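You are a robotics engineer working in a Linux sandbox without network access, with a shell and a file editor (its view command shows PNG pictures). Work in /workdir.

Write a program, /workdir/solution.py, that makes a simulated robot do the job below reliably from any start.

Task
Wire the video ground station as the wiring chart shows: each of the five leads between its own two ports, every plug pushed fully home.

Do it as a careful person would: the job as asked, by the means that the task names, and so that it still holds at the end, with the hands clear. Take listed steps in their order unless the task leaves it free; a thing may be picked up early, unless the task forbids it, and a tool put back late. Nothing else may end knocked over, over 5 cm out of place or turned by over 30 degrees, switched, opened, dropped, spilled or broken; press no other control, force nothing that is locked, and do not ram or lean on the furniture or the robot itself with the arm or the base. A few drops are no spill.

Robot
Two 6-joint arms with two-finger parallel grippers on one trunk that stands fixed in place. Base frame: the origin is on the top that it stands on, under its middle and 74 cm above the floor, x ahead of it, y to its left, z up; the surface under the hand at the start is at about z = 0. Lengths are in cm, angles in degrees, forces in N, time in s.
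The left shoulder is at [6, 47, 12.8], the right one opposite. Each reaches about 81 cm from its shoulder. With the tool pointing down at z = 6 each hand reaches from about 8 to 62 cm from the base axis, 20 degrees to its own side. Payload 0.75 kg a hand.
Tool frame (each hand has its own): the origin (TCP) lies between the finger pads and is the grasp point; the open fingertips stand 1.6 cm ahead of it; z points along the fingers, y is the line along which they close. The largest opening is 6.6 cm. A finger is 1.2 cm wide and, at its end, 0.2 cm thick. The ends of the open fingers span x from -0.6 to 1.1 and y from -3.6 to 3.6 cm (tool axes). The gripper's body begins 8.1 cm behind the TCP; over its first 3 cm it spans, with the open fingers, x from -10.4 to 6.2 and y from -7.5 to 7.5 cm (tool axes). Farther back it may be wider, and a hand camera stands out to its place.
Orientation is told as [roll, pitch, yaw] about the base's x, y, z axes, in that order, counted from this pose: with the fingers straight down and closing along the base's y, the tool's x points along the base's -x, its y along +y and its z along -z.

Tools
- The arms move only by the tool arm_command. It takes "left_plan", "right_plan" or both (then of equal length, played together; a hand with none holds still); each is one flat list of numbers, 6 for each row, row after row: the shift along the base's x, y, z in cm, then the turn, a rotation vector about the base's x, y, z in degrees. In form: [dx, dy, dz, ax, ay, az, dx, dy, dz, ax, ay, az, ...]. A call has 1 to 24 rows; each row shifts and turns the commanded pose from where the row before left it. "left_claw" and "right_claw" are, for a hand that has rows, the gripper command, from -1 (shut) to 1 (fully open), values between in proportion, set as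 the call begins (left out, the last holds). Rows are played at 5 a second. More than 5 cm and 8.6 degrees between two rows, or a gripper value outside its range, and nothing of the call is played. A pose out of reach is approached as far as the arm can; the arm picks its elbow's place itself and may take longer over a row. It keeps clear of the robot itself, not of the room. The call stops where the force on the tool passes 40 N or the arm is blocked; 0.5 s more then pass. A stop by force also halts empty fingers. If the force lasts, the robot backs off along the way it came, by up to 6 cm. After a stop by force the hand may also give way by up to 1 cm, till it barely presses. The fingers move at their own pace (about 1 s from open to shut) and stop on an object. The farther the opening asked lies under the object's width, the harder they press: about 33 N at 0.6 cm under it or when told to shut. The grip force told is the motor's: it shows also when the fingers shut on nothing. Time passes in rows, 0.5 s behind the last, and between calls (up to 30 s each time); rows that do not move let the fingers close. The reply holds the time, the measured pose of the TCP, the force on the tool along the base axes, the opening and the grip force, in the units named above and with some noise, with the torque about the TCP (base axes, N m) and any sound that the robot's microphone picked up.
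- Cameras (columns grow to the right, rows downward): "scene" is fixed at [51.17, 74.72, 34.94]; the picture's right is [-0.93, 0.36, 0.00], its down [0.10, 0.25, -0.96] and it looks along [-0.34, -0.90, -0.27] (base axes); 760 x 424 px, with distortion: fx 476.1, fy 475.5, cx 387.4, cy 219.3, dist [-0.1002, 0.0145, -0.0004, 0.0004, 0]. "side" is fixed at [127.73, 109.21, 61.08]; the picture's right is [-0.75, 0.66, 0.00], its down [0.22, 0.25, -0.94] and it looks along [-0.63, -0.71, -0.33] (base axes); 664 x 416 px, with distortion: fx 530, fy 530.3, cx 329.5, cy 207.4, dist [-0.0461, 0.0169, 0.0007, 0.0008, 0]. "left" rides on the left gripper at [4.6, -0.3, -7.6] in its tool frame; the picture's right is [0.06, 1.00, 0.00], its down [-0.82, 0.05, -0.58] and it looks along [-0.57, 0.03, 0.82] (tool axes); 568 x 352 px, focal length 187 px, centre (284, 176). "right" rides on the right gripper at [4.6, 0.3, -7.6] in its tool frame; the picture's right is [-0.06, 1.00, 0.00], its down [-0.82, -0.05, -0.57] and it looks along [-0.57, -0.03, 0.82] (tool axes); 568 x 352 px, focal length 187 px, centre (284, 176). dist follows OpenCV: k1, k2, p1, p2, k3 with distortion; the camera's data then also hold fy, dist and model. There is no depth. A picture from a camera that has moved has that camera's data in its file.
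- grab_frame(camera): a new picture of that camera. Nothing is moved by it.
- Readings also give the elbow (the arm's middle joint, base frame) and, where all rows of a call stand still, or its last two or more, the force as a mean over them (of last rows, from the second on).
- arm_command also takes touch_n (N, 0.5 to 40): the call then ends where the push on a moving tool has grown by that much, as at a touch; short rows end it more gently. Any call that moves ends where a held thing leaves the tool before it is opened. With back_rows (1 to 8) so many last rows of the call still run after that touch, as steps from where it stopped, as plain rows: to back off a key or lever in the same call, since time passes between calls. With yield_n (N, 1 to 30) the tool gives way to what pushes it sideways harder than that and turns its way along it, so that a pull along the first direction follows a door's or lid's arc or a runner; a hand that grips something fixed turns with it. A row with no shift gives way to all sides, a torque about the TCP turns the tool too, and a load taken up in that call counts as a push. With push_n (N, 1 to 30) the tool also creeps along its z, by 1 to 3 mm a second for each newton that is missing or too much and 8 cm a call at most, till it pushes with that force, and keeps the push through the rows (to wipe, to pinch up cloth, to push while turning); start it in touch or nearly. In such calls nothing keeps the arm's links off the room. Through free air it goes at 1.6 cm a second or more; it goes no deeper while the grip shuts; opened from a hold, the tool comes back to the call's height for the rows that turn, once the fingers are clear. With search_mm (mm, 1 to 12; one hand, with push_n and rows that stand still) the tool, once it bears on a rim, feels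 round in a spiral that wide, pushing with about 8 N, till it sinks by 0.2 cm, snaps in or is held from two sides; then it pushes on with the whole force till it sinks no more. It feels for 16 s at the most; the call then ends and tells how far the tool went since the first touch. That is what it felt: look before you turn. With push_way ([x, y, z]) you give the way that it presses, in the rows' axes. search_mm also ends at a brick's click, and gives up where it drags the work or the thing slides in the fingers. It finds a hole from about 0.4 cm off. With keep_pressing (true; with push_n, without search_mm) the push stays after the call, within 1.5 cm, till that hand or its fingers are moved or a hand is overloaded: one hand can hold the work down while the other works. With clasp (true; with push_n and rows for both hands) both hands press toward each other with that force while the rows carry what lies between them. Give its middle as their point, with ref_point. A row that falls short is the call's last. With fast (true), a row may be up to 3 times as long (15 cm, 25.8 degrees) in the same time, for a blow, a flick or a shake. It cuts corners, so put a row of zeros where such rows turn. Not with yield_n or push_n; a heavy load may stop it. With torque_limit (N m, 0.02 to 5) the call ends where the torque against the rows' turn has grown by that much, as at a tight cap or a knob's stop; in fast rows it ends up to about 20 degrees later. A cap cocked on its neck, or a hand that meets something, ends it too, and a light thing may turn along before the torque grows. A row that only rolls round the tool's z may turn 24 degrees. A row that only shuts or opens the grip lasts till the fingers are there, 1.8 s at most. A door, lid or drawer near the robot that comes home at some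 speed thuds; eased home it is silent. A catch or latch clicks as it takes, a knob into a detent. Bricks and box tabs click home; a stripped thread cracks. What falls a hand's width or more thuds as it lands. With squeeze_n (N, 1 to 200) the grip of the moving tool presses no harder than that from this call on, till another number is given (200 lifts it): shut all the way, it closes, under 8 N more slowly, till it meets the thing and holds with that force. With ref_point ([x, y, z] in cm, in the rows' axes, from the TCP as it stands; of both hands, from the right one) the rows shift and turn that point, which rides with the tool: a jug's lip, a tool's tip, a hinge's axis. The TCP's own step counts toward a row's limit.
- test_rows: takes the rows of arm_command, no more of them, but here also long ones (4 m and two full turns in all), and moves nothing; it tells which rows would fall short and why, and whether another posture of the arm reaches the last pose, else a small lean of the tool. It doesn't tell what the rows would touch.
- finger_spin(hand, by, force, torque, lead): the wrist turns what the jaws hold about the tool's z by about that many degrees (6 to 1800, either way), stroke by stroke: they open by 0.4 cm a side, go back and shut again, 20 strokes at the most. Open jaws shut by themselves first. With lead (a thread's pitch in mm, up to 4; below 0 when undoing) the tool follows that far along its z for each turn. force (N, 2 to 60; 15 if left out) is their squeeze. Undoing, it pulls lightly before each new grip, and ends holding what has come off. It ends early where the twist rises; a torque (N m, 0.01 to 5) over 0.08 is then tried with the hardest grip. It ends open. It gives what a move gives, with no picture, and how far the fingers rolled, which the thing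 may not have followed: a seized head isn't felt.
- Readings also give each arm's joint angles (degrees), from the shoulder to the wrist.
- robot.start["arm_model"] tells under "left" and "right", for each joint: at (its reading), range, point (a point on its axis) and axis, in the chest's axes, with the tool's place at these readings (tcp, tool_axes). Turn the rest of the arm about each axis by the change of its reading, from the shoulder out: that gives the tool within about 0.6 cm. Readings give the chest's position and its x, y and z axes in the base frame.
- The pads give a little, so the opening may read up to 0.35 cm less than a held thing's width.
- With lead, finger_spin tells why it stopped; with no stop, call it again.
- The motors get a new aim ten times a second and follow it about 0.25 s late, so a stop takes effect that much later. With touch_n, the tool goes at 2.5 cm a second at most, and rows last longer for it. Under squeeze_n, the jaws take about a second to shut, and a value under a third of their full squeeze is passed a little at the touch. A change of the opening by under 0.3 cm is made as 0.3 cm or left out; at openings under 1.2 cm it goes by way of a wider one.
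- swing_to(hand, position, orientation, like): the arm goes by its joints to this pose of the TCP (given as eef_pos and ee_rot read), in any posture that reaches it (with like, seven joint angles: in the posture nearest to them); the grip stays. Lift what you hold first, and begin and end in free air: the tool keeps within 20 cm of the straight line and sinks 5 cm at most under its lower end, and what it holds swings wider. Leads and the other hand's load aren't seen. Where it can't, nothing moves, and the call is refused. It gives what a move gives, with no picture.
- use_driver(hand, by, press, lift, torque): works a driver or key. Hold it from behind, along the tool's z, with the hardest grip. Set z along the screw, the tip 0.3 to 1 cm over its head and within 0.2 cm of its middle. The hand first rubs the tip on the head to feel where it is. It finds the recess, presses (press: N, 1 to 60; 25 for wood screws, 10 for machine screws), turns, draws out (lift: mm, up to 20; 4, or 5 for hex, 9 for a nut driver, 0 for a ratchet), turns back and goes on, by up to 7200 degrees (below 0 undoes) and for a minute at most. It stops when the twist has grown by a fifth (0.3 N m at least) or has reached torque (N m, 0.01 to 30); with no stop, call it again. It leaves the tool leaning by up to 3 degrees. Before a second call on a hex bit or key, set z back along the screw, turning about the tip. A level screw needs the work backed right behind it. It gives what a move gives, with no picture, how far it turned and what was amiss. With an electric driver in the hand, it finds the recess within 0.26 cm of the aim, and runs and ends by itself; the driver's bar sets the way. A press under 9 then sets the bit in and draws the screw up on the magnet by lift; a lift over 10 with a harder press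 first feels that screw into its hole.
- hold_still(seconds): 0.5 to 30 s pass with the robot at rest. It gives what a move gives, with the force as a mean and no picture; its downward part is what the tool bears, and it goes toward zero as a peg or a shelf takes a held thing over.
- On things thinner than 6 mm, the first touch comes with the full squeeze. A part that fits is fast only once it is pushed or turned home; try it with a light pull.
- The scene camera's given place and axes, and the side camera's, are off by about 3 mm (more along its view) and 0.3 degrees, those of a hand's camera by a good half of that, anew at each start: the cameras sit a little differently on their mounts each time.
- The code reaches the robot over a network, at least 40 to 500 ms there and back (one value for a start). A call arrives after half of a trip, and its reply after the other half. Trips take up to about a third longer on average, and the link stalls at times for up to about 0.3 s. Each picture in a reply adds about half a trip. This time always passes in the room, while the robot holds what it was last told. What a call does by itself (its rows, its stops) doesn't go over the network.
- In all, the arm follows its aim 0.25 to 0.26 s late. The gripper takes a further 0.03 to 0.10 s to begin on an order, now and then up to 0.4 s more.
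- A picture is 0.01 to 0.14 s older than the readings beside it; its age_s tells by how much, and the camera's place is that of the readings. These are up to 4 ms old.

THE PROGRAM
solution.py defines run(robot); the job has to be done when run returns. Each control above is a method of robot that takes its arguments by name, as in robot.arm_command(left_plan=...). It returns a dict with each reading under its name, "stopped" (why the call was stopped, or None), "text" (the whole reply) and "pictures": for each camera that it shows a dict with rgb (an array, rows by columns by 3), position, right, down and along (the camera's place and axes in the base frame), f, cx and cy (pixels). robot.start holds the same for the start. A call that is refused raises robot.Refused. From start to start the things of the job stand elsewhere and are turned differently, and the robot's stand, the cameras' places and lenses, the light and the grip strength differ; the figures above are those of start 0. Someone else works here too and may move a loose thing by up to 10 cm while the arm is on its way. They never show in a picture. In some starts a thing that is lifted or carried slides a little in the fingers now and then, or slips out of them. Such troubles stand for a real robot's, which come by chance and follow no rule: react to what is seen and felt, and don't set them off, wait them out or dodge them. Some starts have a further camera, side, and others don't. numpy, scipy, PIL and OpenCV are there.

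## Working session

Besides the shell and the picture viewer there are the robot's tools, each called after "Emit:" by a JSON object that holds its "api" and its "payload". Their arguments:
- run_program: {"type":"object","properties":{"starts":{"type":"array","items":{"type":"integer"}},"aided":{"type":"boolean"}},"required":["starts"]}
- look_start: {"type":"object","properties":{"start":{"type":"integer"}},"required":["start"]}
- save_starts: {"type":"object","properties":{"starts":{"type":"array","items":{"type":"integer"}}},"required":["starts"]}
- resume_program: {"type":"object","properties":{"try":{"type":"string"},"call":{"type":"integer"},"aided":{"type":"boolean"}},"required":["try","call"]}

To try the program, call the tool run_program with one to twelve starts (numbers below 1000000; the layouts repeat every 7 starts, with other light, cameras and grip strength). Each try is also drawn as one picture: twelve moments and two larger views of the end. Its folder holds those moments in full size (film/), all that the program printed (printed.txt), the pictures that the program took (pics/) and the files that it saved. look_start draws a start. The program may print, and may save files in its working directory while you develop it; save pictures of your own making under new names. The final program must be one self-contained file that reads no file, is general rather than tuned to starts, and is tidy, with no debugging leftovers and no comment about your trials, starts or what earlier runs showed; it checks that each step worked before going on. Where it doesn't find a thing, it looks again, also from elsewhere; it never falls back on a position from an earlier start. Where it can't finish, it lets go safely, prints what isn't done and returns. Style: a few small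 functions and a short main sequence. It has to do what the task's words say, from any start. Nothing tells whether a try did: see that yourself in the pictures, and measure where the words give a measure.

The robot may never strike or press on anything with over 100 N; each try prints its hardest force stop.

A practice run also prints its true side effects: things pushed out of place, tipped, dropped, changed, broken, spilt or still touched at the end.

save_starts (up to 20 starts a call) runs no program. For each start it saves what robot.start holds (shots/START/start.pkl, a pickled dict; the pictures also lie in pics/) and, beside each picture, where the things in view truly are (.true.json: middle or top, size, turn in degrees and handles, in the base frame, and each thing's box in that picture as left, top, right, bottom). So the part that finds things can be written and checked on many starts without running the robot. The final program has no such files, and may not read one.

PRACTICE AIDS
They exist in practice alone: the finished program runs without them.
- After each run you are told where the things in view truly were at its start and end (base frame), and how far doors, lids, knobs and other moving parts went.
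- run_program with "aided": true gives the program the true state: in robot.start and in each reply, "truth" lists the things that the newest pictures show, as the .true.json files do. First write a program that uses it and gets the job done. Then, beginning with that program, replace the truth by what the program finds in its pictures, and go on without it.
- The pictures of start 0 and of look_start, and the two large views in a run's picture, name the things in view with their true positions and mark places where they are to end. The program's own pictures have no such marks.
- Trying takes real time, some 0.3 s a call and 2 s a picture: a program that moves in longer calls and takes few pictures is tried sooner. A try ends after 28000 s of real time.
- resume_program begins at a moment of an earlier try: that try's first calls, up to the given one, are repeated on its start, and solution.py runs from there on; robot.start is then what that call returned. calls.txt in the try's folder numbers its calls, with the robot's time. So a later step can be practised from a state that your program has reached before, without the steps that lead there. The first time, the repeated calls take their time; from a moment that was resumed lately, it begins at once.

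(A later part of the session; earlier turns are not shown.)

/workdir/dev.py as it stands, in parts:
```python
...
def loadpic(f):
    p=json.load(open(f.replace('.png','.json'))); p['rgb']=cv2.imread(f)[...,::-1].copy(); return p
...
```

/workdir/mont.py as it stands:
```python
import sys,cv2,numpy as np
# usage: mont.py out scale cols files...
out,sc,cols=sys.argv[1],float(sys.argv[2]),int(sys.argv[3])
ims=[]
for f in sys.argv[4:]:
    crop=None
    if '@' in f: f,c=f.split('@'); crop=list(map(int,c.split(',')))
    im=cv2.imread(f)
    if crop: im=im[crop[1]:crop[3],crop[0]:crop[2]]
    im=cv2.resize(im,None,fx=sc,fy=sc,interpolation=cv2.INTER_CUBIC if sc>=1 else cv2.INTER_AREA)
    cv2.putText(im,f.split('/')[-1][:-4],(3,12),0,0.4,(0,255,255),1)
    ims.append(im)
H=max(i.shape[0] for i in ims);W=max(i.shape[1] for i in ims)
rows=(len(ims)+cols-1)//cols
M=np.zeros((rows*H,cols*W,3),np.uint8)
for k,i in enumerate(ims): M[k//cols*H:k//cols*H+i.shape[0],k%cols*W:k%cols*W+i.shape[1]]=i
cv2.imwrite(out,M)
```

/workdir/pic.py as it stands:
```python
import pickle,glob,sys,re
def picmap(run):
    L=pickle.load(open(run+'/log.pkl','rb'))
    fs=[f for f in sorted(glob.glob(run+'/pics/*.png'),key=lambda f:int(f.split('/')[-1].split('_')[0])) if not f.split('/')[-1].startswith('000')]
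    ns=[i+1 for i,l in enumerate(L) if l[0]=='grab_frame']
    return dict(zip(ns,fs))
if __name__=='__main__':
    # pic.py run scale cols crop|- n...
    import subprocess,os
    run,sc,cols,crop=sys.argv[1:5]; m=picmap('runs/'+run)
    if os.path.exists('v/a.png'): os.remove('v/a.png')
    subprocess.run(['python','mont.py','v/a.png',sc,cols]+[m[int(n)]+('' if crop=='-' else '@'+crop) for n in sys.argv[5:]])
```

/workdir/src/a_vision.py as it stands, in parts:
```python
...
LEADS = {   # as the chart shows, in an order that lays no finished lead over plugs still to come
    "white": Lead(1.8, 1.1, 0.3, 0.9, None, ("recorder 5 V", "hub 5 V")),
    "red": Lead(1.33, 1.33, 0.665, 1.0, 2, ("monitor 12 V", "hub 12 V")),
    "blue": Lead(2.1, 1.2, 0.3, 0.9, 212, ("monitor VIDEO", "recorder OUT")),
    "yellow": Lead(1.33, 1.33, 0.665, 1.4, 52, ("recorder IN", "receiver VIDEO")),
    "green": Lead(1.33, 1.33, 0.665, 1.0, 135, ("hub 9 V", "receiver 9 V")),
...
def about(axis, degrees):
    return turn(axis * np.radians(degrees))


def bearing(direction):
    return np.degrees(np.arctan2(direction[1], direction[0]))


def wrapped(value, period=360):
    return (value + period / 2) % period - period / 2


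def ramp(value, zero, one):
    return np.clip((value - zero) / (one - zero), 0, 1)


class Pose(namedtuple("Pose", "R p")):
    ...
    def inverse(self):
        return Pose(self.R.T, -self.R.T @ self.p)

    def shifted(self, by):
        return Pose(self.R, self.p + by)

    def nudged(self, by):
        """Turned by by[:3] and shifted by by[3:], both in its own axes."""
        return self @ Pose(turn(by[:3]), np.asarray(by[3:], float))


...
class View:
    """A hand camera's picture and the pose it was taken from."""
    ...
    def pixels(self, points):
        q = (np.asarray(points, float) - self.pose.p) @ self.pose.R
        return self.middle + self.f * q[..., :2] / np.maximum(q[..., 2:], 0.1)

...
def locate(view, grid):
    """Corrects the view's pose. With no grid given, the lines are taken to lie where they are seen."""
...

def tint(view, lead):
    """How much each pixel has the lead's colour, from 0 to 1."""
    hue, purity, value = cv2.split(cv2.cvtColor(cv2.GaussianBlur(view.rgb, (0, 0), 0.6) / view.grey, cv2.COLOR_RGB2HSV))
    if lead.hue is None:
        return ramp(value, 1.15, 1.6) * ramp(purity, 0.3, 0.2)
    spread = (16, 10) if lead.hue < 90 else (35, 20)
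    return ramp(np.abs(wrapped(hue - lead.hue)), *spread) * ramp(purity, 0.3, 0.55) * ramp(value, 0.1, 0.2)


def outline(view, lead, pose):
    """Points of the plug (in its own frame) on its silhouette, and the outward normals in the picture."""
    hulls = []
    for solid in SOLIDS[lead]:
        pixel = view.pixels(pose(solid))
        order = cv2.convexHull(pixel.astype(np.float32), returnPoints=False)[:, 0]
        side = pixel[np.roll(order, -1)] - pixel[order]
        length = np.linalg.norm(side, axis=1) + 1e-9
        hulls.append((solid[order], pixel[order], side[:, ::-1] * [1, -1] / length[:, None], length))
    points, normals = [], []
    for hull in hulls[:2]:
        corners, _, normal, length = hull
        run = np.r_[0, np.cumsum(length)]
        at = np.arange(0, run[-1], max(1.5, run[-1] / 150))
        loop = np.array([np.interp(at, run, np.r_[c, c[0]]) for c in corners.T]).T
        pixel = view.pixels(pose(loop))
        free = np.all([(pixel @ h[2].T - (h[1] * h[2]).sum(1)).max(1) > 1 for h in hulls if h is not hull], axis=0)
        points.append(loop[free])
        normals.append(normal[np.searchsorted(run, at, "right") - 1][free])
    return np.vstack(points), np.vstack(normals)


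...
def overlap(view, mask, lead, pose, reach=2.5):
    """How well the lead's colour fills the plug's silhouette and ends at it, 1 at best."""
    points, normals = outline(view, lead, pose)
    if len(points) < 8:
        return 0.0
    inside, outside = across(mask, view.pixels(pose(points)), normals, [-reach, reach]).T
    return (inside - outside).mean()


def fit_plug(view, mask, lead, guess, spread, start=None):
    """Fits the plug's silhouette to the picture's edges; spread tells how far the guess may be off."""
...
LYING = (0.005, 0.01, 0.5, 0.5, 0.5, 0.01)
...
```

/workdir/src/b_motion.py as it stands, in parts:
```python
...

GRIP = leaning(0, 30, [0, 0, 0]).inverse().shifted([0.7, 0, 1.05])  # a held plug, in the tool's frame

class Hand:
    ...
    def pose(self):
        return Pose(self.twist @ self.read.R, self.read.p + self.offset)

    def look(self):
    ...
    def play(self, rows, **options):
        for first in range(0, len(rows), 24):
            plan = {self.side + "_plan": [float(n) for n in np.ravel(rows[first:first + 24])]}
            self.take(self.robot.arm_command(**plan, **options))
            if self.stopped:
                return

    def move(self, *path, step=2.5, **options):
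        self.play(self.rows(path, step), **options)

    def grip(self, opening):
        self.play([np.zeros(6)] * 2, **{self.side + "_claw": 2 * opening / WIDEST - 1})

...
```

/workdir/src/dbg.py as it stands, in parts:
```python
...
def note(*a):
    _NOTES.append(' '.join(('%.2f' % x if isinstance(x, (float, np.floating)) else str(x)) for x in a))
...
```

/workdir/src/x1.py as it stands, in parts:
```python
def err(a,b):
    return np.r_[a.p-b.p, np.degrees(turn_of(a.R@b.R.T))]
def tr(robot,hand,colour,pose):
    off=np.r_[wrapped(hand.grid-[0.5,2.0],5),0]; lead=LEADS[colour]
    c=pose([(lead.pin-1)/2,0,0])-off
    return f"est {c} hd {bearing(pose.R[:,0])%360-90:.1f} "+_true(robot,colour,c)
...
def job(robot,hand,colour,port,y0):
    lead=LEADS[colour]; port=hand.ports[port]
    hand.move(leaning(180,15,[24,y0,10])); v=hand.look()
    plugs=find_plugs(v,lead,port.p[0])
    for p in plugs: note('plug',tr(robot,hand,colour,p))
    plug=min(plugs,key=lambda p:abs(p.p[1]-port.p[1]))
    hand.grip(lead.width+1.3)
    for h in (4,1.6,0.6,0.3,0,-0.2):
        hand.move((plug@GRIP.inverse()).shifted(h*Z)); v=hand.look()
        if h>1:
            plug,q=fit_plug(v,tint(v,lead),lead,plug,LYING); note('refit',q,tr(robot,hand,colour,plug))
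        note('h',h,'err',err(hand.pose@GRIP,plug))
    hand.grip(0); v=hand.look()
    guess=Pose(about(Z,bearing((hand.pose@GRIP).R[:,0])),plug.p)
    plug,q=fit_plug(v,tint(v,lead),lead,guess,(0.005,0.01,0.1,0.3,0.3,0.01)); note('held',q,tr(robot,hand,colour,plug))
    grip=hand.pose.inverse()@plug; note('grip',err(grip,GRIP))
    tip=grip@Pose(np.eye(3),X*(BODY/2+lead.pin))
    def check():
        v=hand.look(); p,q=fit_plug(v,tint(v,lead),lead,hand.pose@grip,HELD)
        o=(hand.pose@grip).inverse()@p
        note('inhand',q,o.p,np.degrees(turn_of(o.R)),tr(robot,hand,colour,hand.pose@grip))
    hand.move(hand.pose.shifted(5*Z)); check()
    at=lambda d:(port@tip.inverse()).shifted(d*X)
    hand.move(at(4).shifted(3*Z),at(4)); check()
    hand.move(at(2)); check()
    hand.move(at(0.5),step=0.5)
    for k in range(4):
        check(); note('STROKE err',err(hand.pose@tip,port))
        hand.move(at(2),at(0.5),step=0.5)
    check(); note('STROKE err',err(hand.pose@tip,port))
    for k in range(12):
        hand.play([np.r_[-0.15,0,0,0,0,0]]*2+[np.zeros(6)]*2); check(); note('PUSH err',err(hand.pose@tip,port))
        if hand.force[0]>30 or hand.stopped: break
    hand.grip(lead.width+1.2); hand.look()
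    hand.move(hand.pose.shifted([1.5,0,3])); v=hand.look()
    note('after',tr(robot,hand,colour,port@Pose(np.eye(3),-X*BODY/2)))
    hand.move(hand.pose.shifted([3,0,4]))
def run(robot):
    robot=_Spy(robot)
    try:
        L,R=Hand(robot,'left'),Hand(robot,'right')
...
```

View /workdir/v/a.png

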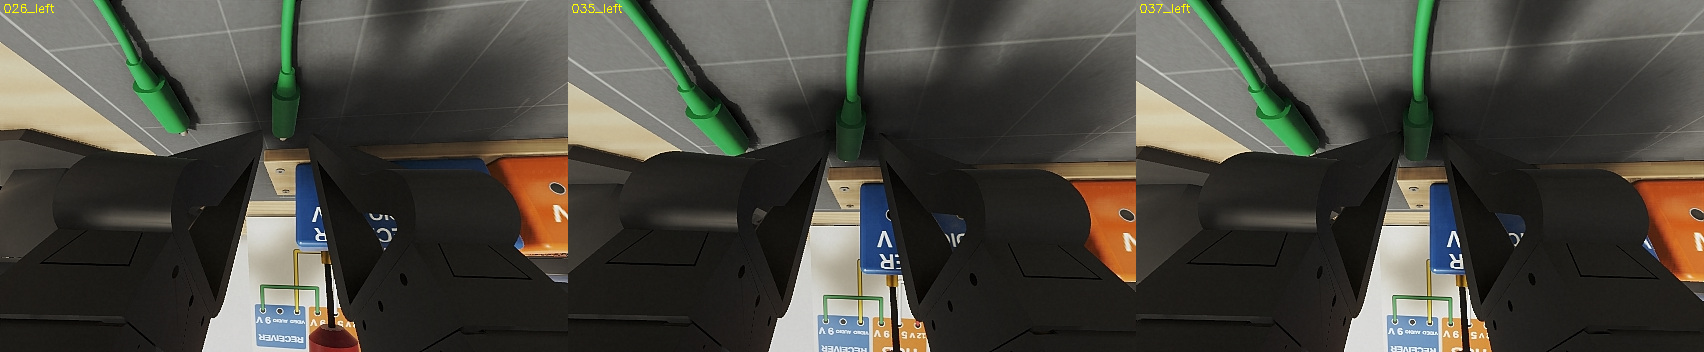

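```bash
cd /workdir && sed -i 's/^GRIP = leaning(0, 30, \[0, 0, 0\]).inverse().shifted(\[0.7, 0, 1.05\])/GRIP = leaning(0, 30, [-0.5, 0, 1.3]).inverse()/' src/b_motion.py && grep -n "^GRIP" src/b_motion.py && python - <<'EOF'
s=open('/workdir/src/x1.py').read()
a=s.index('    for h in (4,1.6'); b=s.index('    hand.grip(0)')
s=s[:a]+'''    for h in (4,1.6):
        hand.move((plug@GRIP.inverse()).shifted(h*Z)); v=hand.look()
        plug,q=fit_plug(v,tint(v,lead),lead,plug,LYING); note('refit',q,tr(robot,hand,colour,plug))
    t=plug@GRIP.inverse(); t.p[2]=2.45
    hand.move(t,step=0.5); f0=hand.force[2]; hand.look()
    for k in range(9):
        hand.play([np.r_[0,0,-0.12,0,0,0]]); note('down',hand.pose.p[2],hand.force[2]-f0)
        if hand.force[2]-f0>4: break
    hand.play([np.r_[0,0,0.1,0,0,0]])
'''+s[b:]
a=s.index('    for k in range(4):'); b=s.index('    hand.grip(lead.width+1.2)')
s=s[:a]+'''    for k in range(4):
        check(); e=err(hand.pose@tip,port); note('STROKE err',e)
        if np.abs(e[1:3]).max()<0.07: break
        hand.move(at(2),at(0.5),step=0.5)
    first=hand.pose; sent=np.zeros(6); f0=hand.force.copy()
    for k in range(22):
        now=hand.pose@tip; d=now.p-port.p
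        target=Pose(port.R,now.p-[0.3,0,0]-(d*[0,1,1] if d[0]>-0.15 else 0)*0.7)@tip.inverse()
        rows=hand.rows([target],0.2); sent+=np.sum(rows,0)
        hand.play(rows+[np.zeros(6)]*2); check(); note('PUSH err',err(hand.pose@tip,port),hand.force-f0)
        if np.linalg.norm(hand.force)>33 or hand.stopped: break
    back=err(hand.pose,first)-sent; note('sent',sent,'back',back)
    hand.play([back/6]*6+[np.zeros(6)]*2); check(); note('RELAX err',err(hand.pose@tip,port),hand.force-f0)
'''+s[b:]
s=s.replace("    hand.move(hand.pose.shifted([3,0,4]))","    hand.move(hand.pose.shifted([3,0,4])); hand.look()")
open('/workdir/src/x1.py','w').write(s)
EOF
cat src/a_vision.py src/b_motion.py src/dbg.py src/x1.py > solution.py; python -c "
exec(open('solution.py').read()); print(GRIP)"
```

```text
14:GRIP = leaning(0, 30, [-0.5, 0, 1.3]).inverse()  # a held plug, in the tool's frame
Pose(R=array([[-0.87,  0.  , -0.5 ],
       [ 0.  ,  1.  ,  0.  ],
       [ 0.5 ,  0.  , -0.87]]), p=array([0.22, 0.  , 1.38]))
```

Emit:
{"api": "run_program", "payload": {"starts": [2,4,6], "aided": true}}

```text
start 2: the program ran to its end; ended at 405 s after 358 calls; force stops 0; side effects: none; picture: runs/006_start2/film.png
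truly, at the start (base frame, cm): blue lead middle [34.3, -25.0, 0.4]; blue plug middle [26.4, -31.1, 0.6], turned 107.0 degrees; blue plug middle [22.1, -25.6, 0.6], turned 99.0 degrees; red lead middle [33.8, -21.8, 0.3]; red plug middle [22.9, -19.3, 0.6], turned 61.0 degrees; red plug middle [26.0, -13.9, 0.6], turned 60.0 degrees; white lead middle [31.6, 1.0, 0.2]; white plug middle [21.7, -4.1, 0.5], turned 101.0 degrees; white plug middle [20.5, 2.0, 0.5], turned 101.0 degrees; yellow lead middle [29.2, 14.7, 0.3]; yellow plug middle [19.1, 9.7, 0.6], turned 100.0 degrees; yellow plug middle [18.0, 15.8, 0.6], turned 100.0 degrees; green lead middle [30.0, 33.0, 0.3]; green plug middle [22.1, 25.2, 0.6], turned 118.0 degrees; green plug middle [19.1, 30.7, 0.6], turned 118.0 degrees
truly, at the end (base frame, cm): blue lead middle [28.7, -24.5, 1.1]; blue plug middle [25.2, -33.4, 0.6], turned 117.0 degrees; blue plug middle [14.0, -23.9, 3.6], turned 90.0 degrees; red lead middle [33.8, -21.8, 0.4]; red plug middle [22.9, -19.2, 0.6], turned 61.0 degrees; red plug middle [26.0, -13.9, 0.6], turned 60.0 degrees; white lead middle [27.3, -5.6, 1.2]; white plug middle [14.2, -7.8, 3.7], turned 88.0 degrees; white plug middle [20.3, 1.7, 0.5], turned 77.0 degrees; yellow lead middle [26.7, 14.3, 1.1]; yellow plug middle [19.0, 9.6, 0.6], turned 97.0 degrees; yellow plug middle [13.7, 14.5, 3.6], turned 90.0 degrees; green lead middle [26.9, 25.7, 1.1]; green plug middle [13.9, 22.9, 3.6], turned 90.0 degrees; green plug middle [19.1, 30.4, 0.6], turned 97.0 degrees; wiring chart middle [-18.9, 2.8, 13.3], turned 82.0 degrees

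start 4: the program ran to its end; ended at 439 s after 339 calls; force stops 0; side effects: none; picture: runs/006_start4/film.png
truly, at the start (base frame, cm): blue lead middle [28.8, -26.5, 0.3]; blue plug middle [17.7, -27.3, 0.6], turned 78.0 degrees; blue plug middle [18.9, -21.3, 0.6], turned 78.0 degrees; red lead middle [35.3, -11.0, 0.3]; red plug middle [26.9, -18.3, 0.6], turned 114.0 degrees; red plug middle [24.3, -12.6, 0.6], turned 114.0 degrees; white lead middle [31.7, 2.5, 0.2]; white plug middle [24.1, -5.6, 0.5], turned 121.0 degrees; white plug middle [21.0, -0.3, 0.5], turned 121.0 degrees; yellow lead middle [34.2, 13.9, 0.3]; yellow plug middle [25.2, 6.9, 0.6], turned 112.0 degrees; yellow plug middle [22.9, 12.7, 0.6], turned 112.0 degrees; green lead middle [27.9, 26.7, 0.3]; green plug middle [16.9, 25.3, 0.6], turned 81.0 degrees; green plug middle [17.8, 31.4, 0.6], turned 81.0 degrees
truly, at the end (base frame, cm): blue lead middle [26.1, -25.8, 1.1]; blue plug middle [17.6, -27.4, 0.6], turned 77.0 degrees; blue plug middle [13.9, -23.9, 3.6], turned 90.0 degrees; red lead middle [35.3, -11.0, 0.3]; red plug middle [26.9, -18.3, 0.6], turned 114.0 degrees; red plug middle [24.3, -12.6, 0.6], turned 114.0 degrees; white lead middle [29.1, -6.1, 0.5]; white plug middle [16.8, -7.4, 0.5], turned 84.0 degrees; white plug middle [20.7, -0.8, 0.5], turned 86.0 degrees; yellow lead middle [28.5, 15.4, 1.1]; yellow plug middle [25.2, 6.9, 0.6], turned 114.0 degrees; yellow plug middle [13.7, 14.5, 3.6], turned 90.0 degrees; green lead middle [26.3, 25.6, 1.0]; green plug middle [13.9, 22.9, 3.6], turned 90.0 degrees; green plug middle [17.8, 31.4, 0.6], turned 81.0 degrees

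start 6: the program ran to its end; ended at 370 s after 339 calls; force stops 0; side effects: none; picture: runs/006_start6/film.png
truly, at the start (base frame, cm): blue lead middle [30.1, -25.7, 0.3]; blue plug middle [19.8, -29.7, 0.6], turned 96.0 degrees; blue plug middle [19.1, -23.5, 0.6], turned 93.0 degrees; red lead middle [28.1, -16.5, 0.3]; red plug middle [17.2, -19.3, 0.6], turned 87.0 degrees; red plug middle [17.6, -13.1, 0.6], turned 87.0 degrees; white lead middle [28.0, 0.0, 0.3]; white plug middle [16.9, -3.1, 0.5], turned 91.0 degrees; white plug middle [17.8, 3.2, 0.5], turned 91.0 degrees; yellow lead middle [31.3, 8.8, 0.4]; yellow plug middle [20.1, 10.2, 0.6], turned 66.0 degrees; yellow plug middle [22.3, 15.9, 0.6], turned 67.0 degrees; green lead middle [33.3, 22.6, 0.3]; green plug middle [22.2, 21.3, 0.6], turned 80.0 degrees; green plug middle [23.2, 27.4, 0.6], turned 80.0 degrees
truly, at the end (base frame, cm): blue lead middle [27.0, -24.9, 1.1]; blue plug middle [19.8, -29.7, 0.6], turned 94.0 degrees; blue plug middle [14.0, -23.9, 3.6], turned 89.0 degrees; red lead middle [28.1, -16.5, 0.3]; red plug middle [17.2, -19.3, 0.6], turned 87.0 degrees; red plug middle [17.6, -13.1, 0.6], turned 87.0 degrees; white lead middle [25.4, -1.4, 1.2]; white plug middle [14.0, -7.7, 3.6], turned 90.0 degrees; white plug middle [15.9, 3.6, 0.5], turned 93.0 degrees; yellow lead middle [26.2, 9.7, 1.4]; yellow plug middle [18.8, 10.3, 0.6], turned 54.0 degrees; yellow plug middle [13.7, 14.5, 3.6], turned 90.0 degrees; green lead middle [28.1, 22.0, 1.1]; green plug middle [13.9, 22.9, 3.6], turned 90.0 degrees; green plug middle [23.2, 27.6, 0.7], turned 85.0 degrees; wiring chart middle [-16.3, -1.2, 13.3], turned 91.0 degrees
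```

```bash
cd /workdir && cat > pl.py <<'EOF'
import re,sys
for run in sys.argv[1:]:
    L=open(f'/workdir/runs/{run}/notes.txt').read().split('\n'); print('==',run); row=[]; dn=[]
    for l in L:
        e=[float(x) for x in re.findall(r'-?\d+\.\d*',l)]
        if l.startswith('  #'): n=l.split()[0]
        if l.startswith('down'): dn.append(f"{e[0]:.2f}/{e[1]:.0f}")
        if l.startswith('grip'): print(n,' '.join(dn),l); dn=[]
        if l.startswith('PUSH'): row.append(f"{e[0]:.2f}/{e[6]:.0f}")
        if l.startswith('PUSH'): last=l
        if l.startswith('sent'): print('  ',' '.join(row)); print('   ',last); print('   ',l); row=[]
        if l.startswith('RELAX'): print('   ',l)
        if l.startswith('after'): print('   ',n,l[l.index('TRUE'):])
EOF
python pl.py 006_start2 006_start4 006_start6
```

```text
== 006_start2
#32 2.40/1 2.29/-0 2.21/0 2.05/0 1.95/-1 1.90/4 1.89/7 grip [-0.09 -0.06 -0.1  -0.04  0.09 -0.12]
   0.24/1 -0.02/0 -0.12/0 -0.20/1 -0.25/1 -0.32/4 -0.40/7 -0.56/8 -0.63/11 -0.67/14 -0.70/14 -1.09/11 -1.09/16 -1.10/18 -1.10/19 -1.10/24 -1.10/26 -1.11/26 -1.12/29 -1.29/26 -1.32/27 -1.56/31
    PUSH err [-1.56 -0.01 -0.06  0.16  0.12  0.08] [30.9  6.1  4.8]
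    sent [-6.51 -0.25 -0.24  1.93  4.8  -5.12] back [ 4.44  0.3   0.17 -1.64 -4.81  5.28]
    RELAX err [-1.59 -0.02 -0.07 -0.05 -0.28  0.44] [-0.3  1.   2.2]
    #92 TRUE [13.9, 22.9, 3.6] yaw 90.0 tilt 90 z [2.9, 4.2]
#115 2.99/-0 2.94/-0 2.83/0 2.67/0 2.60/-0 2.49/1 2.33/1 2.20/0 2.17/0 grip [-0.02 -0.07  0.12  0.9  -0.23 -0.11]
   0.23/1 -0.00/2 -0.19/2 -0.25/2 -0.35/1 -0.40/2 -0.43/2 -0.75/2 -0.79/5 -0.83/8 -0.85/10 -0.88/11 -0.91/10 -0.95/12 -0.98/10 -1.39/11 -1.39/16 -1.39/19 -1.40/21 -1.40/22 -1.40/21 -1.41/19
    PUSH err [-1.41 -0.01  0.03 -0.05 -0.12  0.73] [19.1  8.8 -1.9]
    sent [-6.52 -0.45 -0.21  1.8   3.42 -4.93] back [ 4.8   0.44  0.09 -1.87 -3.44  5.63]
    RELAX err [-1.4  -0.    0.03 -0.11 -0.09  0.61] [0.5 1.8 1.4]
    #180 TRUE [13.7, 14.5, 3.6] yaw 90.0 tilt 90 z [2.9, 4.2]
#216 2.38/-1 2.19/-0 2.06/-1 1.92/-0 1.88/-1 1.80/-0 1.70/1 1.69/3 1.69/7 grip [-0.28  0.1  -0.07 -0.32  0.38 -0.31]
   0.32/-1 -0.02/-0 -0.04/0 -0.10/2 -0.16/2 -0.19/-1 -0.19/2 -0.20/4 -0.22/3 -0.23/2 -0.27/5 -0.28/5 -0.29/5 -0.42/7 -0.44/9 -0.47/14 -0.49/14 -0.51/16 -0.53/15 -0.55/15 -0.57/16 -0.74/17
    PUSH err [-0.74 -0.05  0.17 -0.03 -0.27 -0.14] [17.  -1.7  0.8]
    sent [-6.56  0.35 -0.16 -0.8   2.74  6.97] back [ 5.23 -0.48  0.39  0.7  -2.99 -7.24]
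    RELAX err [-0.76 -0.04  0.16 -0.09 -0.43 -0.67] [-0.7  2.4 -1.7]
    #276 TRUE [14.2, -7.8, 3.7] yaw 88.0 tilt 87 z [3.0, 4.4]
#299 2.45/-1 2.39/-0 2.33/1 2.11/0 1.93/-0 1.87/-0 1.79/-0 1.69/3 1.68/6 grip [-0.19  0.13 -0.18 -0.67  0.79 -0.97]
   0.26/0 -0.04/0 -0.12/0 -0.21/3 -0.28/5 -0.34/7 -0.45/5 -0.48/5 -0.53/8 -0.59/12 -0.97/10 -0.97/18 -0.98/20 -0.99/22 -0.99/22 -1.00/23 -1.00/25 -1.04/25 -1.18/28 -1.39/29
    PUSH err [-1.39  0.01 -0.09 -0.23  0.    0.09] [29.4 -7.1  8.6]
    sent [-5.93  0.28 -0.31 -2.41  4.45  4.63] back [ 4.01 -0.26  0.22  2.14 -4.29 -4.32]
    RELAX err [-1.43  0.   -0.09 -0.22 -0.04  0.16] [ 0.5 -0.2  2.1]
    #355 TRUE [14.0, -23.9, 3.6] yaw 90.0 tilt 91 z [2.9, 4.2]
== 006_start4
#28 2.46/2 2.30/1 2.28/7 grip [ 0.19  0.19  0.16 -0.56  0.35 -0.48]
   0.00/-1 -0.15/1 -0.22/3 -0.30/0 -0.37/2 -0.39/6 -0.51/4 -0.57/8 -0.61/7 -0.65/12 -1.07/14 -1.08/14 -1.08/17 -1.08/19 -1.08/21 -0.97/21 -1.09/24 -1.09/26 -1.09/27 -1.09/29
    PUSH err [-1.09 -0.03 -0.07 -0.04 -0.18  0.29] [28.8 10.   5. ]
    sent [-5.85 -0.23 -0.15  2.11  5.12 -4.9 ] back [ 4.52  0.21  0.15 -1.93 -5.3   4.81]
    RELAX err [-1.08 -0.03 -0.07 -0.07 -0.17  0.22] [-3.5  3.8 -1.2]
    #82 TRUE [13.9, 22.9, 3.6] yaw 90.0 tilt 90 z [2.9, 4.2]
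#102 2.43/-1 2.39/1 2.24/-0 2.16/2 2.16/4 2.16/6 grip [ 0.07  0.18  0.18 -0.34  0.32 -0.59]
   0.18/-0 -0.12/0 -0.19/1 -0.26/1 -0.32/2 -0.39/-0 -0.44/5 -0.76/5 -0.80/6 -0.86/8 -0.87/10 -0.89/10 -0.92/9 -0.95/8 -0.98/9 -1.39/12 -1.39/16 -1.39/19 -1.39/20 -1.39/20 -1.40/21 -1.40/23
    PUSH err [-1.4  -0.02  0.02 -0.14 -0.2   0.71] [23.   3.2  3.2]
    sent [-6.51 -0.39 -0.03  1.52  2.81 -5.65] back [ 4.63  0.49  0.11 -1.52 -3.1   6.43]
    RELAX err [-1.39 -0.03  0.02 -0.55 -0.54  1.02] [ 0.6 -0.4  1.2]
    #167 TRUE [13.7, 14.5, 3.6] yaw 90.0 tilt 90 z [2.9, 4.3]
#201 2.50/-1 2.38/1 2.28/0 2.14/-1 2.03/0 1.94/0 1.91/6 grip [-0.14  0.16  0.13 -0.28  0.13 -0.48]
   0.25/-0 -0.02/-0 -0.08/-0 -0.12/-1 -0.14/-2 -0.15/-1 -0.17/-0 -0.18/-0 -0.19/1 -0.20/3 -0.28/6 -0.33/10 -0.33/10 -0.33/11 -0.34/11 -0.35/13 -0.36/12 -0.38/14 -0.40/15 -0.41/15 -0.43/17 -0.46/18
    PUSH err [-0.46 -0.05  0.07  0.23 -0.28  0.01] [17.5 -5.  -1.2]
    sent [-6.54  0.52 -0.26 -0.84  3.2   6.6 ] back [ 5.54 -0.55  0.38  0.99 -3.57 -6.85]
    RELAX err [-0.47 -0.05  0.07  0.12 -0.53 -0.77] [-2.1  0.8 -2.6]
    #263 TRUE [16.8, -7.4, 0.5] yaw 84.0 tilt 90 z [-0.1, 1.1]
#284 2.44/0 2.21/-1 2.12/0 2.03/0 1.97/0 1.90/4 1.90/8 grip [ 0.01  0.16 -0.01 -0.12  0.28 -0.37]
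   0.10/-2 -0.06/-1 -0.15/2 -0.22/2 -0.27/5 -0.30/5 -0.40/5 -0.46/8 -0.52/11 -0.54/9 -0.95/13 -0.96/16 -0.95/19 -0.95/20 -0.96/22 -0.96/23 -0.96/23 -0.97/25 -0.97/28
    PUSH err [-0.97  0.03 -0.   -0.12 -0.15 -0.44] [ 27.9 -10.2   5.8]
    sent [-5.6   0.24 -0.24 -2.49  4.66  3.97] back [ 4.19 -0.24  0.23  2.39 -4.67 -4.62]
    RELAX err [-0.97  0.03  0.   -0.07 -0.23 -0.43] [-2.8 -1.  -2.6]
    #336 TRUE [13.9, -23.9, 3.6] yaw 90.0 tilt 90 z [3.0, 4.2]
== 006_start6
#29 2.42/0 2.26/-0 2.10/0 2.08/6 grip [ 0.04 -0.03  0.13  0.42  0.48  0.82]
   0.26/0 -0.10/0 -0.16/2 -0.24/1 -0.32/5 -0.39/6 -0.51/8 -0.55/10 -0.58/6 -0.61/10 -1.06/10 -1.06/14 -1.06/18 -1.06/19 -1.06/21 -1.06/20 -1.07/22 -1.07/25 -1.07/27 -1.07/33
    PUSH err [-1.07  0.   -0.04 -0.14 -0.33 -0.08] [32.7  5.   3.5]
    sent [-5.89 -0.29 -0.23  1.87  4.53 -4.48] back [ 4.29  0.35  0.18 -1.9  -4.75  4.49]
    RELAX err [-1.07  0.01 -0.05 -0.2  -0.46  0.  ] [-0.9  1.  -3.6]
    #87 TRUE [13.9, 22.9, 3.6] yaw 90.0 tilt 90 z [2.9, 4.2]
#104 2.19/0 2.08/0 2.07/4 grip [ 0.09 -0.06  0.08  0.61  0.38  1.32]
   0.02/1 -0.15/-2 -0.17/-0 -0.32/-0 -0.36/3 -0.41/4 -0.47/4 -0.76/2 -0.82/6 -0.88/9 -0.89/8 -0.91/9 -0.94/10 -0.98/14 -1.00/14 -1.40/12 -1.40/16 -1.41/18 -1.41/20 -1.41/20 -1.41/20 -1.41/19
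    PUSH err [-1.41  0.06  0.04 -0.05 -0.25  0.57] [19.4  9.1  0.8]
    sent [-6.51 -0.36 -0.26  1.88  3.76 -4.86] back [ 4.65  0.45  0.27 -2.01 -3.86  5.45]
    RELAX err [-1.4   0.06  0.04 -0.3  -0.1   0.95] [ 0.8 -0.9 -1. ]
    #166 TRUE [13.7, 14.5, 3.6] yaw 91.0 tilt 90 z [2.9, 4.2]
#200 2.43/0 2.23/-0 2.13/0 2.02/0 1.91/-0 1.87/3 1.87/4 grip [ 0.13  0.07 -0.11 -0.65  1.07 -1.24]
   0.17/-0 0.04/0 -0.02/-0 -0.05/2 -0.07/0 -0.08/2 -0.10/2 -0.14/1 -0.18/1 -0.19/4 -0.22/4 -0.22/7 -0.25/9 -0.28/7 -0.31/10 -0.35/14 -0.35/15 -0.37/16 -0.37/16 -0.49/13 -0.90/14 -0.91/19
    PUSH err [-0.91 -0.02  0.03  0.15 -0.34  0.69] [19.2 -0.5  4.6]
    sent [-6.55  0.47 -0.25 -0.68  2.34  5.53] back [ 5.04 -0.52  0.37  1.24 -3.25 -4.52]
    RELAX err [-0.9  -0.02  0.03  0.66 -0.63  0.58] [-0.4  1.9 -3.5]
    #260 TRUE [14.0, -7.7, 3.6] yaw 90.0 tilt 90 z [3.0, 4.2]
#282 2.40/-0 2.30/-1 2.14/-0 2.07/-1 1.94/-1 1.83/-1 1.82/4 1.81/8 grip [ 0.09  0.08 -0.16 -0.91  0.97 -1.64]
   0.06/-1 -0.03/1 -0.15/3 -0.19/0 -0.24/3 -0.37/0 -0.39/4 -0.44/9 -0.50/13 -0.91/9 -0.91/14 -0.91/16 -0.91/18 -0.92/18 -0.91/21 -0.92/22 -0.91/24 -0.92/29
    PUSH err [-0.92  0.01 -0.01  0.09 -0.35 -0.41] [29.  -7.7  7.7]
    sent [-5.3   0.26 -0.26 -2.52  4.83  3.66] back [ 3.99 -0.22  0.27  2.46 -5.19 -4.03]
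    RELAX err [-0.92  0.01 -0.02  0.27 -0.64 -0.29] [-1.5 -1.4  2.9]
    #336 TRUE [14.0, -23.9, 3.6] yaw 89.0 tilt 90 z [3.0, 4.2]
```

```bash
cd /workdir && for s in 2 4; do python - <<EOF
import re
L=open('runs/006_start$s/notes.txt').read().split('\n')
i=[k for k,l in enumerate(L) if l.startswith('held')][2]
j=[k for k,l in enumerate(L) if l.startswith('after')][2]
for l in L[i:j]:
    if l.startswith(('held','inhand')): last=l
    if l.startswith('look'): n=l.split()[1]
    if l.startswith(('PUSH','STROKE','grip','RELAX')): print(n,re.sub(r' +',' ',l[l.index('['):]),re.sub(r' +',' ',last[7:]))
EOF
done
```

```text
Traceback (most recent call last):
  File "<stdin>", line 8, in <module>
NameError: name 'n' is not defined
Traceback (most recent call last):
  File "<stdin>", line 8, in <module>
NameError: name 'n' is not defined
```

```bash
cd /workdir && for s in 2 4; do python - <<EOF
import re
L=open('runs/006_start$s/notes.txt').read().split('\n')
i=[k for k,l in enumerate(L) if l.startswith('held')][2]
j=[k for k,l in enumerate(L) if l.startswith('after')][2]
n=0;c=0
for l in L[i:j]:
    if l.startswith(('held','inhand')): last=l
    if l.startswith('look'): n=l.split()[1]
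    if l.startswith(('PUSH','STROKE','grip','RELAX')):
        c+=1
        if c<5 or c%2: print(n,re.sub(r' +',' ',l[l.index('['):]),re.sub(r' +',' ',last[5:]))
EOF
done; python pic.py 006_start2 2.5 3 180,40,400,200 216 218 228 258 268 274
```

```text
0 [-0.28 0.1 -0.07 -0.32 0.38 -0.31] 0.38 est [21.71 -4.26 0.56] hd 101.3 TRUE [21.8, -4.2, 0.6] yaw 101.0 tilt 90 z [0.0, 1.1]
225 [ 0.4 -0.09 -0.72 -0.95 0.52 -0.01] d 0.47 [-0.03 -0. 0.01] [ 0.08 -0.51 -0.43] est [15.26 -7.83 2.86] hd 90.0 TRUE [15.3, -7.8, 2.9] yaw 90.0 tilt 90 z [2.3, 3.4]
227 [ 0.59 0.07 -0.05 0.08 -0.03 0.13] d 0.43 [-0.04 0.01 0.01] [ 0.11 -0.74 -0.28] est [15.45 -7.67 3.56] hd 90.1 TRUE [15.5, -7.6, 3.6] yaw 90.0 tilt 90 z [3.0, 4.1]
229 [ 0.32 0.01 0.03 -0.13 -0.08 -0.32] [-0.7 0.9 -0.8] d 0.43 [-0.03 0.01 0.01] [ 0.09 -0.69 -0.27] est [15.18 -7.74 3.63] hd 89.7 TRUE [15.2, -7.7, 3.6] yaw 89.0 tilt 90 z [3.1, 4.2]
231 [-0.02 -0. 0.01 -0.05 0.06 -0.25] [-0.3 0. -0.1] d 0.39 [-0.04 0. 0.01] [ 0.09 -0.49 -0.48] est [14.84 -7.75 3.61] hd 89.7 TRUE [14.9, -7.7, 3.6] yaw 90.0 tilt 90 z [3.0, 4.2]
235 [-0.1 -0.01 0.01 0.17 -0.02 -0.35] [ 1.8 -0.3 0.5] d 0.36 [-0.04 -0. 0.01] [ 0.06 -0.51 -0.65] est [14.76 -7.76 3.62] hd 89.6 TRUE [14.8, -7.7, 3.6] yaw 89.0 tilt 90 z [3.0, 4.2]
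239 [-0.19 -0.07 0.03 0.18 -0.41 -0.3 ] [-1.2 -6.8 -2.5] d 0.28 [-0.04 -0. 0.01] [ 0.02 -0.3 -0.66] est [14.67 -7.82 3.65] hd 89.7 TRUE [14.7, -7.8, 3.6] yaw 89.0 tilt 89 z [3.1, 4.2]
243 [-0.2 -0.07 0.05 0.1 -0.35 -0.46] [ 3.7 -1.3 -3.4] d 0.28 [-0.04 -0.01 0.01] [ 0.02 -0.27 -0.71] est [14.66 -7.82 3.67] hd 89.5 TRUE [14.7, -7.8, 3.7] yaw 89.0 tilt 89 z [3.1, 4.2]
247 [-0.23 -0.09 0.15 0.02 -0.17 -0.41] [ 2.2 -5.7 -4.6] d 0.26 [-0.02 0.01 0. ] [ 0. 0.23 -0.93] est [14.63 -7.84 3.76] hd 89.6 TRUE [14.7, -7.8, 3.7] yaw 89.0 tilt 88 z [3.1, 4.4]
251 [-0.28 -0.08 0.18 0.21 -0.04 -0.11] [ 5.1 -5.1 -2.4] d 0.29 [-0.01 0.02 0. ] [-0.01 0.27 -0.76] est [14.58 -7.82 3.79] hd 89.9 TRUE [14.6, -7.8, 3.7] yaw 89.0 tilt 87 z [3.0, 4.4]
255 [-0.42 -0.05 0.19 -0.37 0.05 -0.69] [ 7.4 -6.5 -1.5] d 0.32 [-0.02 0.01 0. ] [-0.01 0.21 -0.91] est [14.43 -7.82 3.79] hd 89.3 TRUE [14.5, -7.8, 3.7] yaw 88.0 tilt 86 z [3.0, 4.5]
259 [-0.47 -0.05 0.19 0.08 0. -0.11] [13.6 -1. 0.6] d 0.29 [-0.01 0.02 0. ] [ 0. 0.2 -0.59] est [14.39 -7.79 3.79] hd 89.9 TRUE [14.4, -7.8, 3.7] yaw 89.0 tilt 86 z [3.0, 4.5]
263 [-0.51 -0.05 0.18 0.04 -0.12 -0.31] [15.6 0.8 2.7] d 0.33 [-0.02 0.02 0. ] [-0.02 0.18 -0.44] est [14.35 -7.8 3.79] hd 89.7 TRUE [14.4, -7.8, 3.7] yaw 89.0 tilt 86 z [3.0, 4.5]
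267 [-0.55 -0.05 0.18 -0.03 -0.21 -0.47] [14.8 -2.7 -0.8] d 0.32 [-0.02 0.03 0. ] [-0.01 0.18 -0.32] est [14.31 -7.8 3.79] hd 89.5 TRUE [14.4, -7.8, 3.7] yaw 89.0 tilt 86 z [3.0, 4.5]
271 [-0.74 -0.05 0.17 -0.03 -0.27 -0.14] [17. -1.7 0.8] d 0.33 [-0.03 0.03 0. ] [-0.01 0.22 -0.26] est [14.12 -7.79 3.78] hd 89.8 TRUE [14.2, -7.8, 3.7] yaw 89.0 tilt 86 z [3.0, 4.5]
0 [-0.14 0.16 0.13 -0.28 0.13 -0.48] 0.29 est [24.24 -5.97 0.56] hd 120.8 TRUE [24.3, -5.9, 0.6] yaw 121.0 tilt 90 z [0.0, 1.2]
210 [ 0.43 -0.28 -0.83 -1.1 0.81 -0.12] d 0.54 [-0.04 0.01 0.01] [-0.17 -0.55 -0.11] est [15.29 -8.01 2.73] hd 89.9 TRUE [15.3, -8.0, 2.7] yaw 90.0 tilt 91 z [2.1, 3.3]
212 [ 0.57 0.12 -0.05 -0.03 0.1 0.12] d 0.48 [-0.04 0. 0.01] [-0.07 -0.68 -0.22] est [15.42 -7.6 3.55] hd 90.1 TRUE [15.5, -7.6, 3.5] yaw 90.0 tilt 90 z [2.9, 4.1]
214 [ 0.54 -0.03 -0.04 0.08 0.1 0.26] d 0.51 [-0.04 0.01 0.01] [-0.12 -0.67 -0.02] est [15.39 -7.74 3.55] hd 90.3 TRUE [15.4, -7.7, 3.5] yaw 90.0 tilt 90 z [2.9, 4.1]
216 [ 0.25 0.01 -0.01 -0.1 -0.02 -0.16] [-0.3 -0.9 0.3] d 0.43 [-0.04 0. 0.01] [-0.06 -0.71 -0.1 ] est [15.11 -7.72 3.59] hd 89.9 TRUE [15.2, -7.7, 3.6] yaw 90.0 tilt 90 z [3.0, 4.2]
220 [-0.08 -0.03 0.02 0.23 -0.37 -0.37] [-0.2 -0.9 -0.8] d 0.32 [-0.05 -0. 0.01] [-0.05 -0.26 -0.41] est [14.77 -7.77 3.64] hd 89.7 TRUE [14.8, -7.7, 3.6] yaw 90.0 tilt 90 z [3.0, 4.2]
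224 [-0.14 -0.06 0.05 0.15 -0.29 -0.45] [-2.1 -7.5 -4.2] d 0.30 [-0.05 -0. 0.01] [-0.05 -0.26 -0.41] est [14.72 -7.8 3.66] hd 89.6 TRUE [14.8, -7.8, 3.6] yaw 90.0 tilt 90 z [3.0, 4.3]
228 [-0.17 -0.08 0.06 0.09 -0.28 -0.35] [-0.1 -7.9 -5.1] d 0.32 [-0.04 -0. 0.01] [-0.07 -0.13 -0.56] est [14.68 -7.82 3.67] hd 89.7 TRUE [14.7, -7.8, 3.7] yaw 90.0 tilt 89 z [3.0, 4.3]
232 [-0.19 -0.09 0.08 -0.02 -0.09 -0.11] [ 0.9 -9. -4.6] d 0.29 [-0.04 -0. 0. ] [-0.05 0.04 -0.7 ] est [14.67 -7.81 3.68] hd 89.9 TRUE [14.7, -7.8, 3.7] yaw 90.0 tilt 89 z [3.0, 4.3]
236 [-0.28 -0.05 0.07 -0.11 0.04 -0.18] [ 5.5 -1.8 -1.5] d 0.31 [-0.03 0. 0. ] [-0.07 0.04 -0.52] est [14.57 -7.78 3.66] hd 89.8 TRUE [14.6, -7.7, 3.6] yaw 90.0 tilt 89 z [3.0, 4.3]
240 [-0.33 -0.04 0.06 -0.02 0.05 -0.31] [10.4 -2.5 3.4] d 0.32 [-0.05 0. 0. ] [-0.05 0.11 -0.45] est [14.52 -7.77 3.65] hd 89.7 TRUE [14.6, -7.7, 3.6] yaw 89.0 tilt 89 z [3.0, 4.3]
244 [-0.34 -0.04 0.06 -0.13 -0.06 -0.68] [10.7 -3.5 0.2] d 0.27 [-0.05 -0. 0. ] [-0.03 0.15 -0.69] est [14.51 -7.79 3.66] hd 89.4 TRUE [14.6, -7.8, 3.6] yaw 89.0 tilt 89 z [3.0, 4.3]
248 [-0.36 -0.04 0.06 -0.08 -0.16 -0.67] [12.3 -2.6 -1. ] d 0.29 [-0.05 -0. 0. ] [-0.04 0.12 -0.69] est [14.49 -7.79 3.66] hd 89.4 TRUE [14.5, -7.8, 3.6] yaw 89.0 tilt 89 z [3.0, 4.3]
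252 [-0.4 -0.05 0.06 0.18 -0.36 -0.16] [14.7 -4.3 -1. ] d 0.31 [-0.06 0. 0. ] [-0.02 0.1 -0.73] est [14.46 -7.78 3.67] hd 89.9 TRUE [14.5, -7.7, 3.6] yaw 89.0 tilt 89 z [3.0, 4.3]
256 [-0.43 -0.05 0.07 0.23 -0.25 -0.02] [17. -2.9 -0.8] d 0.31 [-0.05 -0. 0. ] [-0.04 0.1 -0.78] est [14.43 -7.78 3.68] hd 90.0 TRUE [14.5, -7.7, 3.7] yaw 89.0 tilt 89 z [3.0, 4.3]
260 [-0.47 -0.05 0.07 0.12 -0.53 -0.77] [-2.1 0.8 -2.6] d 0.31 [-0.05 0. 0. ] [-0.04 0.09 -0.68] est [14.38 -7.8 3.68] hd 89.3 TRUE [14.4, -7.8, 3.7] yaw 89.0 tilt 88 z [3.0, 4.3]Traceback (most recent call last):
  File "/workdir/pic.py", line 12, in <module>
    subprocess.run(['python','mont.py','v/a.png',sc,cols]+[m[int(n)]+('' if crop=='-' else '@'+crop) for n in sys.argv[5:]])
                                                           ~^^^^^^^^
KeyError: 216
```

```bash
cd /workdir && python - <<'EOF'
s=open('src/a_vision.py').read()
a=s.index('def tint'); b=s.index('def outline')
s=s[:a]+'''def tint(view, lead):
    """How much each pixel has the lead's colour: about 1 more on the lead than on the mat beside it."""
    hue, purity, value = cv2.split(cv2.cvtColor(cv2.GaussianBlur(view.rgb, (0, 0), 0.6) / view.grey, cv2.COLOR_RGB2HSV))
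    if lead.hue is None:
        return np.log2(value + 0.15) * 1.2 - 0.3 - 2 * ramp(purity, 0.25, 0.4) * ramp(value, 0.3, 0.6)
    spread = (16, 10) if lead.hue < 90 else (35, 20)
    return ramp(np.abs(wrapped(hue - lead.hue)), *spread) * ramp(purity, 0.3, 0.55) * ramp(value, 0.1, 0.2)


'''+s[b:]
s=s.replace("    return (inside - outside).mean()","    return (inside - outside).clip(-1, 1).mean()")
open('src/a_vision.py','w').write(s)
EOF
cat > off.py <<'EOF'
exec(open('src/a_vision.py').read()); exec(open('src/b_motion.py').read()); exec(open('src/dbg.py').read())
import pickle,os
from dev import loadpic
from pic import picmap
class Run:
    def __init__(s,name): s.d='runs/'+name; s.m=picmap(s.d); s.L=pickle.load(open(s.d+'/log.pkl','rb'))
    def view(s,n):
        v=View(loadpic(s.m[n])); locate(v,np.array([0.5,2.0])); v.truth=s.L[n-1][2].get('truth'); return v
def truepose(v,colour,near):
    lead=LEADS[colour]; t=min([t for t in v.truth if t['name']==colour+' plug'],key=lambda t:np.linalg.norm(np.array(t['centre'])-near))
    return Pose(about(Z,t['yaw']+90)@about(Y,90-t['tilt']),np.array(t['centre'])).nudged([0,0,0,-(lead.pin-1)/2,0,0])
def over(v,lead,poses,half=70,sc=4,gamma=0.6):
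    c=np.round(v.pixels(poses[0].p)).astype(int); x0,y0=np.clip(c-half,0,[568-2*half,352-2*half])
    im=cv2.resize((255*(v.rgb[y0:y0+2*half,x0:x0+2*half]/255)**gamma).astype(np.uint8),None,fx=sc,fy=sc,interpolation=cv2.INTER_CUBIC)[...,::-1].copy()
    for p,col in zip(poses,((255,0,255),(0,255,255),(255,255,0),(0,0,255))):
        for q in v.pixels(p(outline(v,lead,p)[0]))[::2]: cv2.circle(im,tuple(np.round((q-[x0,y0]+.5)*sc-.5).astype(int)),1,col,-1)
    return im
def sheet(ims,cols=3):
    ims=list(ims)+[0*ims[0]]*(-len(ims)%cols)
    cv2.imwrite('v/a.png',np.vstack([np.hstack(ims[i:i+cols]) for i in range(0,len(ims),cols)]))
def desc(p): return f"{p.p} hd {bearing(p.R[:,0])%360:.1f} pitch {np.degrees(np.arcsin(-p.R[2,0])):.1f} roll {np.degrees(np.arcsin(p.R[2,1])):.1f}"
EOF
cat > t12.py <<'EOF'
exec(open('off.py').read())
ims=[]
for run,col,ns,near in (('006_start2','white',(215,219,227,243,255,271),[15,-7.7,3]),('006_start4','white',(200,204,212),[15,-7.7,3]),('006_start6','green',(28,32,38),[15,22,3])):
    R=Run(run); lead=LEADS[col]
    for n in ns:
        n=min(R.m,key=lambda k:abs(k-n)); v=R.view(n); t=truepose(v,col,v.pose([0,-2,9]))
        p,q=fit_plug(v,tint(v,lead),lead,t.nudged([0,np.radians(3),0,0.1,0.05,0.1]),(0.01,0.2,0.1,0.5,0.3,0.5))
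        print(n,'true',desc(t),'| fit',desc(p),round(q,2)); ims.append(over(v,lead,[p],55,3))
sheet(ims,6)
EOF
rm -f v/a.png; python t12.py
```

```text
217 true [21.75 -4.21  0.6 ] hd 191.0 pitch -0.0 roll 0.0 | fit [21.76 -4.25  0.61] hd 191.3 pitch -0.4 roll 0.1 0.84
219 true [21.35 -4.81  3.7 ] hd 192.0 pitch -1.0 roll 0.0 | fit [21.31 -4.81  3.82] hd 191.3 pitch -8.1 roll 0.2 0.63
227 true [15.45 -7.6   3.6 ] hd 180.0 pitch -0.0 roll 0.0 | fit [15.46 -7.67  3.6 ] hd 179.9 pitch -0.8 roll 0.1 0.84
243 true [14.65 -7.8   3.7 ] hd 179.0 pitch 1.0 roll 0.0 | fit [14.68 -7.83  3.7 ] hd 179.0 pitch 0.2 roll 0.0 0.85
255 true [14.45 -7.8   3.7 ] hd 178.0 pitch 4.0 roll 0.0 | fit [14.46 -7.82  3.79] hd 178.1 pitch 3.0 roll -0.1 0.84
271 true [14.15 -7.8   3.7 ] hd 179.0 pitch 4.0 roll 0.0 | fit [14.15 -7.79  3.77] hd 178.8 pitch 3.5 roll -0.2 0.8
202 true [24.26 -5.93  0.6 ] hd 211.0 pitch -0.0 roll 0.0 | fit [24.24 -5.98  0.58] hd 211.0 pitch -0.6 roll -0.2 0.82
204 true [23.86 -6.13  3.8 ] hd 212.0 pitch -2.0 roll 0.0 | fit [23.81 -6.18  3.81] hd 211.7 pitch -2.6 roll -0.1 0.78
212 true [15.45 -7.6   3.5 ] hd 180.0 pitch -0.0 roll 0.0 | fit [15.41 -7.61  3.56] hd 180.3 pitch -1.1 roll -0.2 0.79
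30 true [22.3 21.5  0.7] hd 170.0 pitch -0.0 roll 0.0 | fit [22.22 21.5   0.69] hd 169.4 pitch -1.4 roll -0.0 0.35
32 true [21.9 21.4  4.9] hd 169.0 pitch -1.0 roll 0.0 | fit [21.81 21.34  4.85] hd 169.3 pitch -1.6 roll -0.0 0.39
38 true [15.4 22.8  3.4] hd 180.0 pitch -1.0 roll 0.0 | fit [15.26 22.8   3.35] hd 180.7 pitch -3.4 roll -0.0 0.33
```

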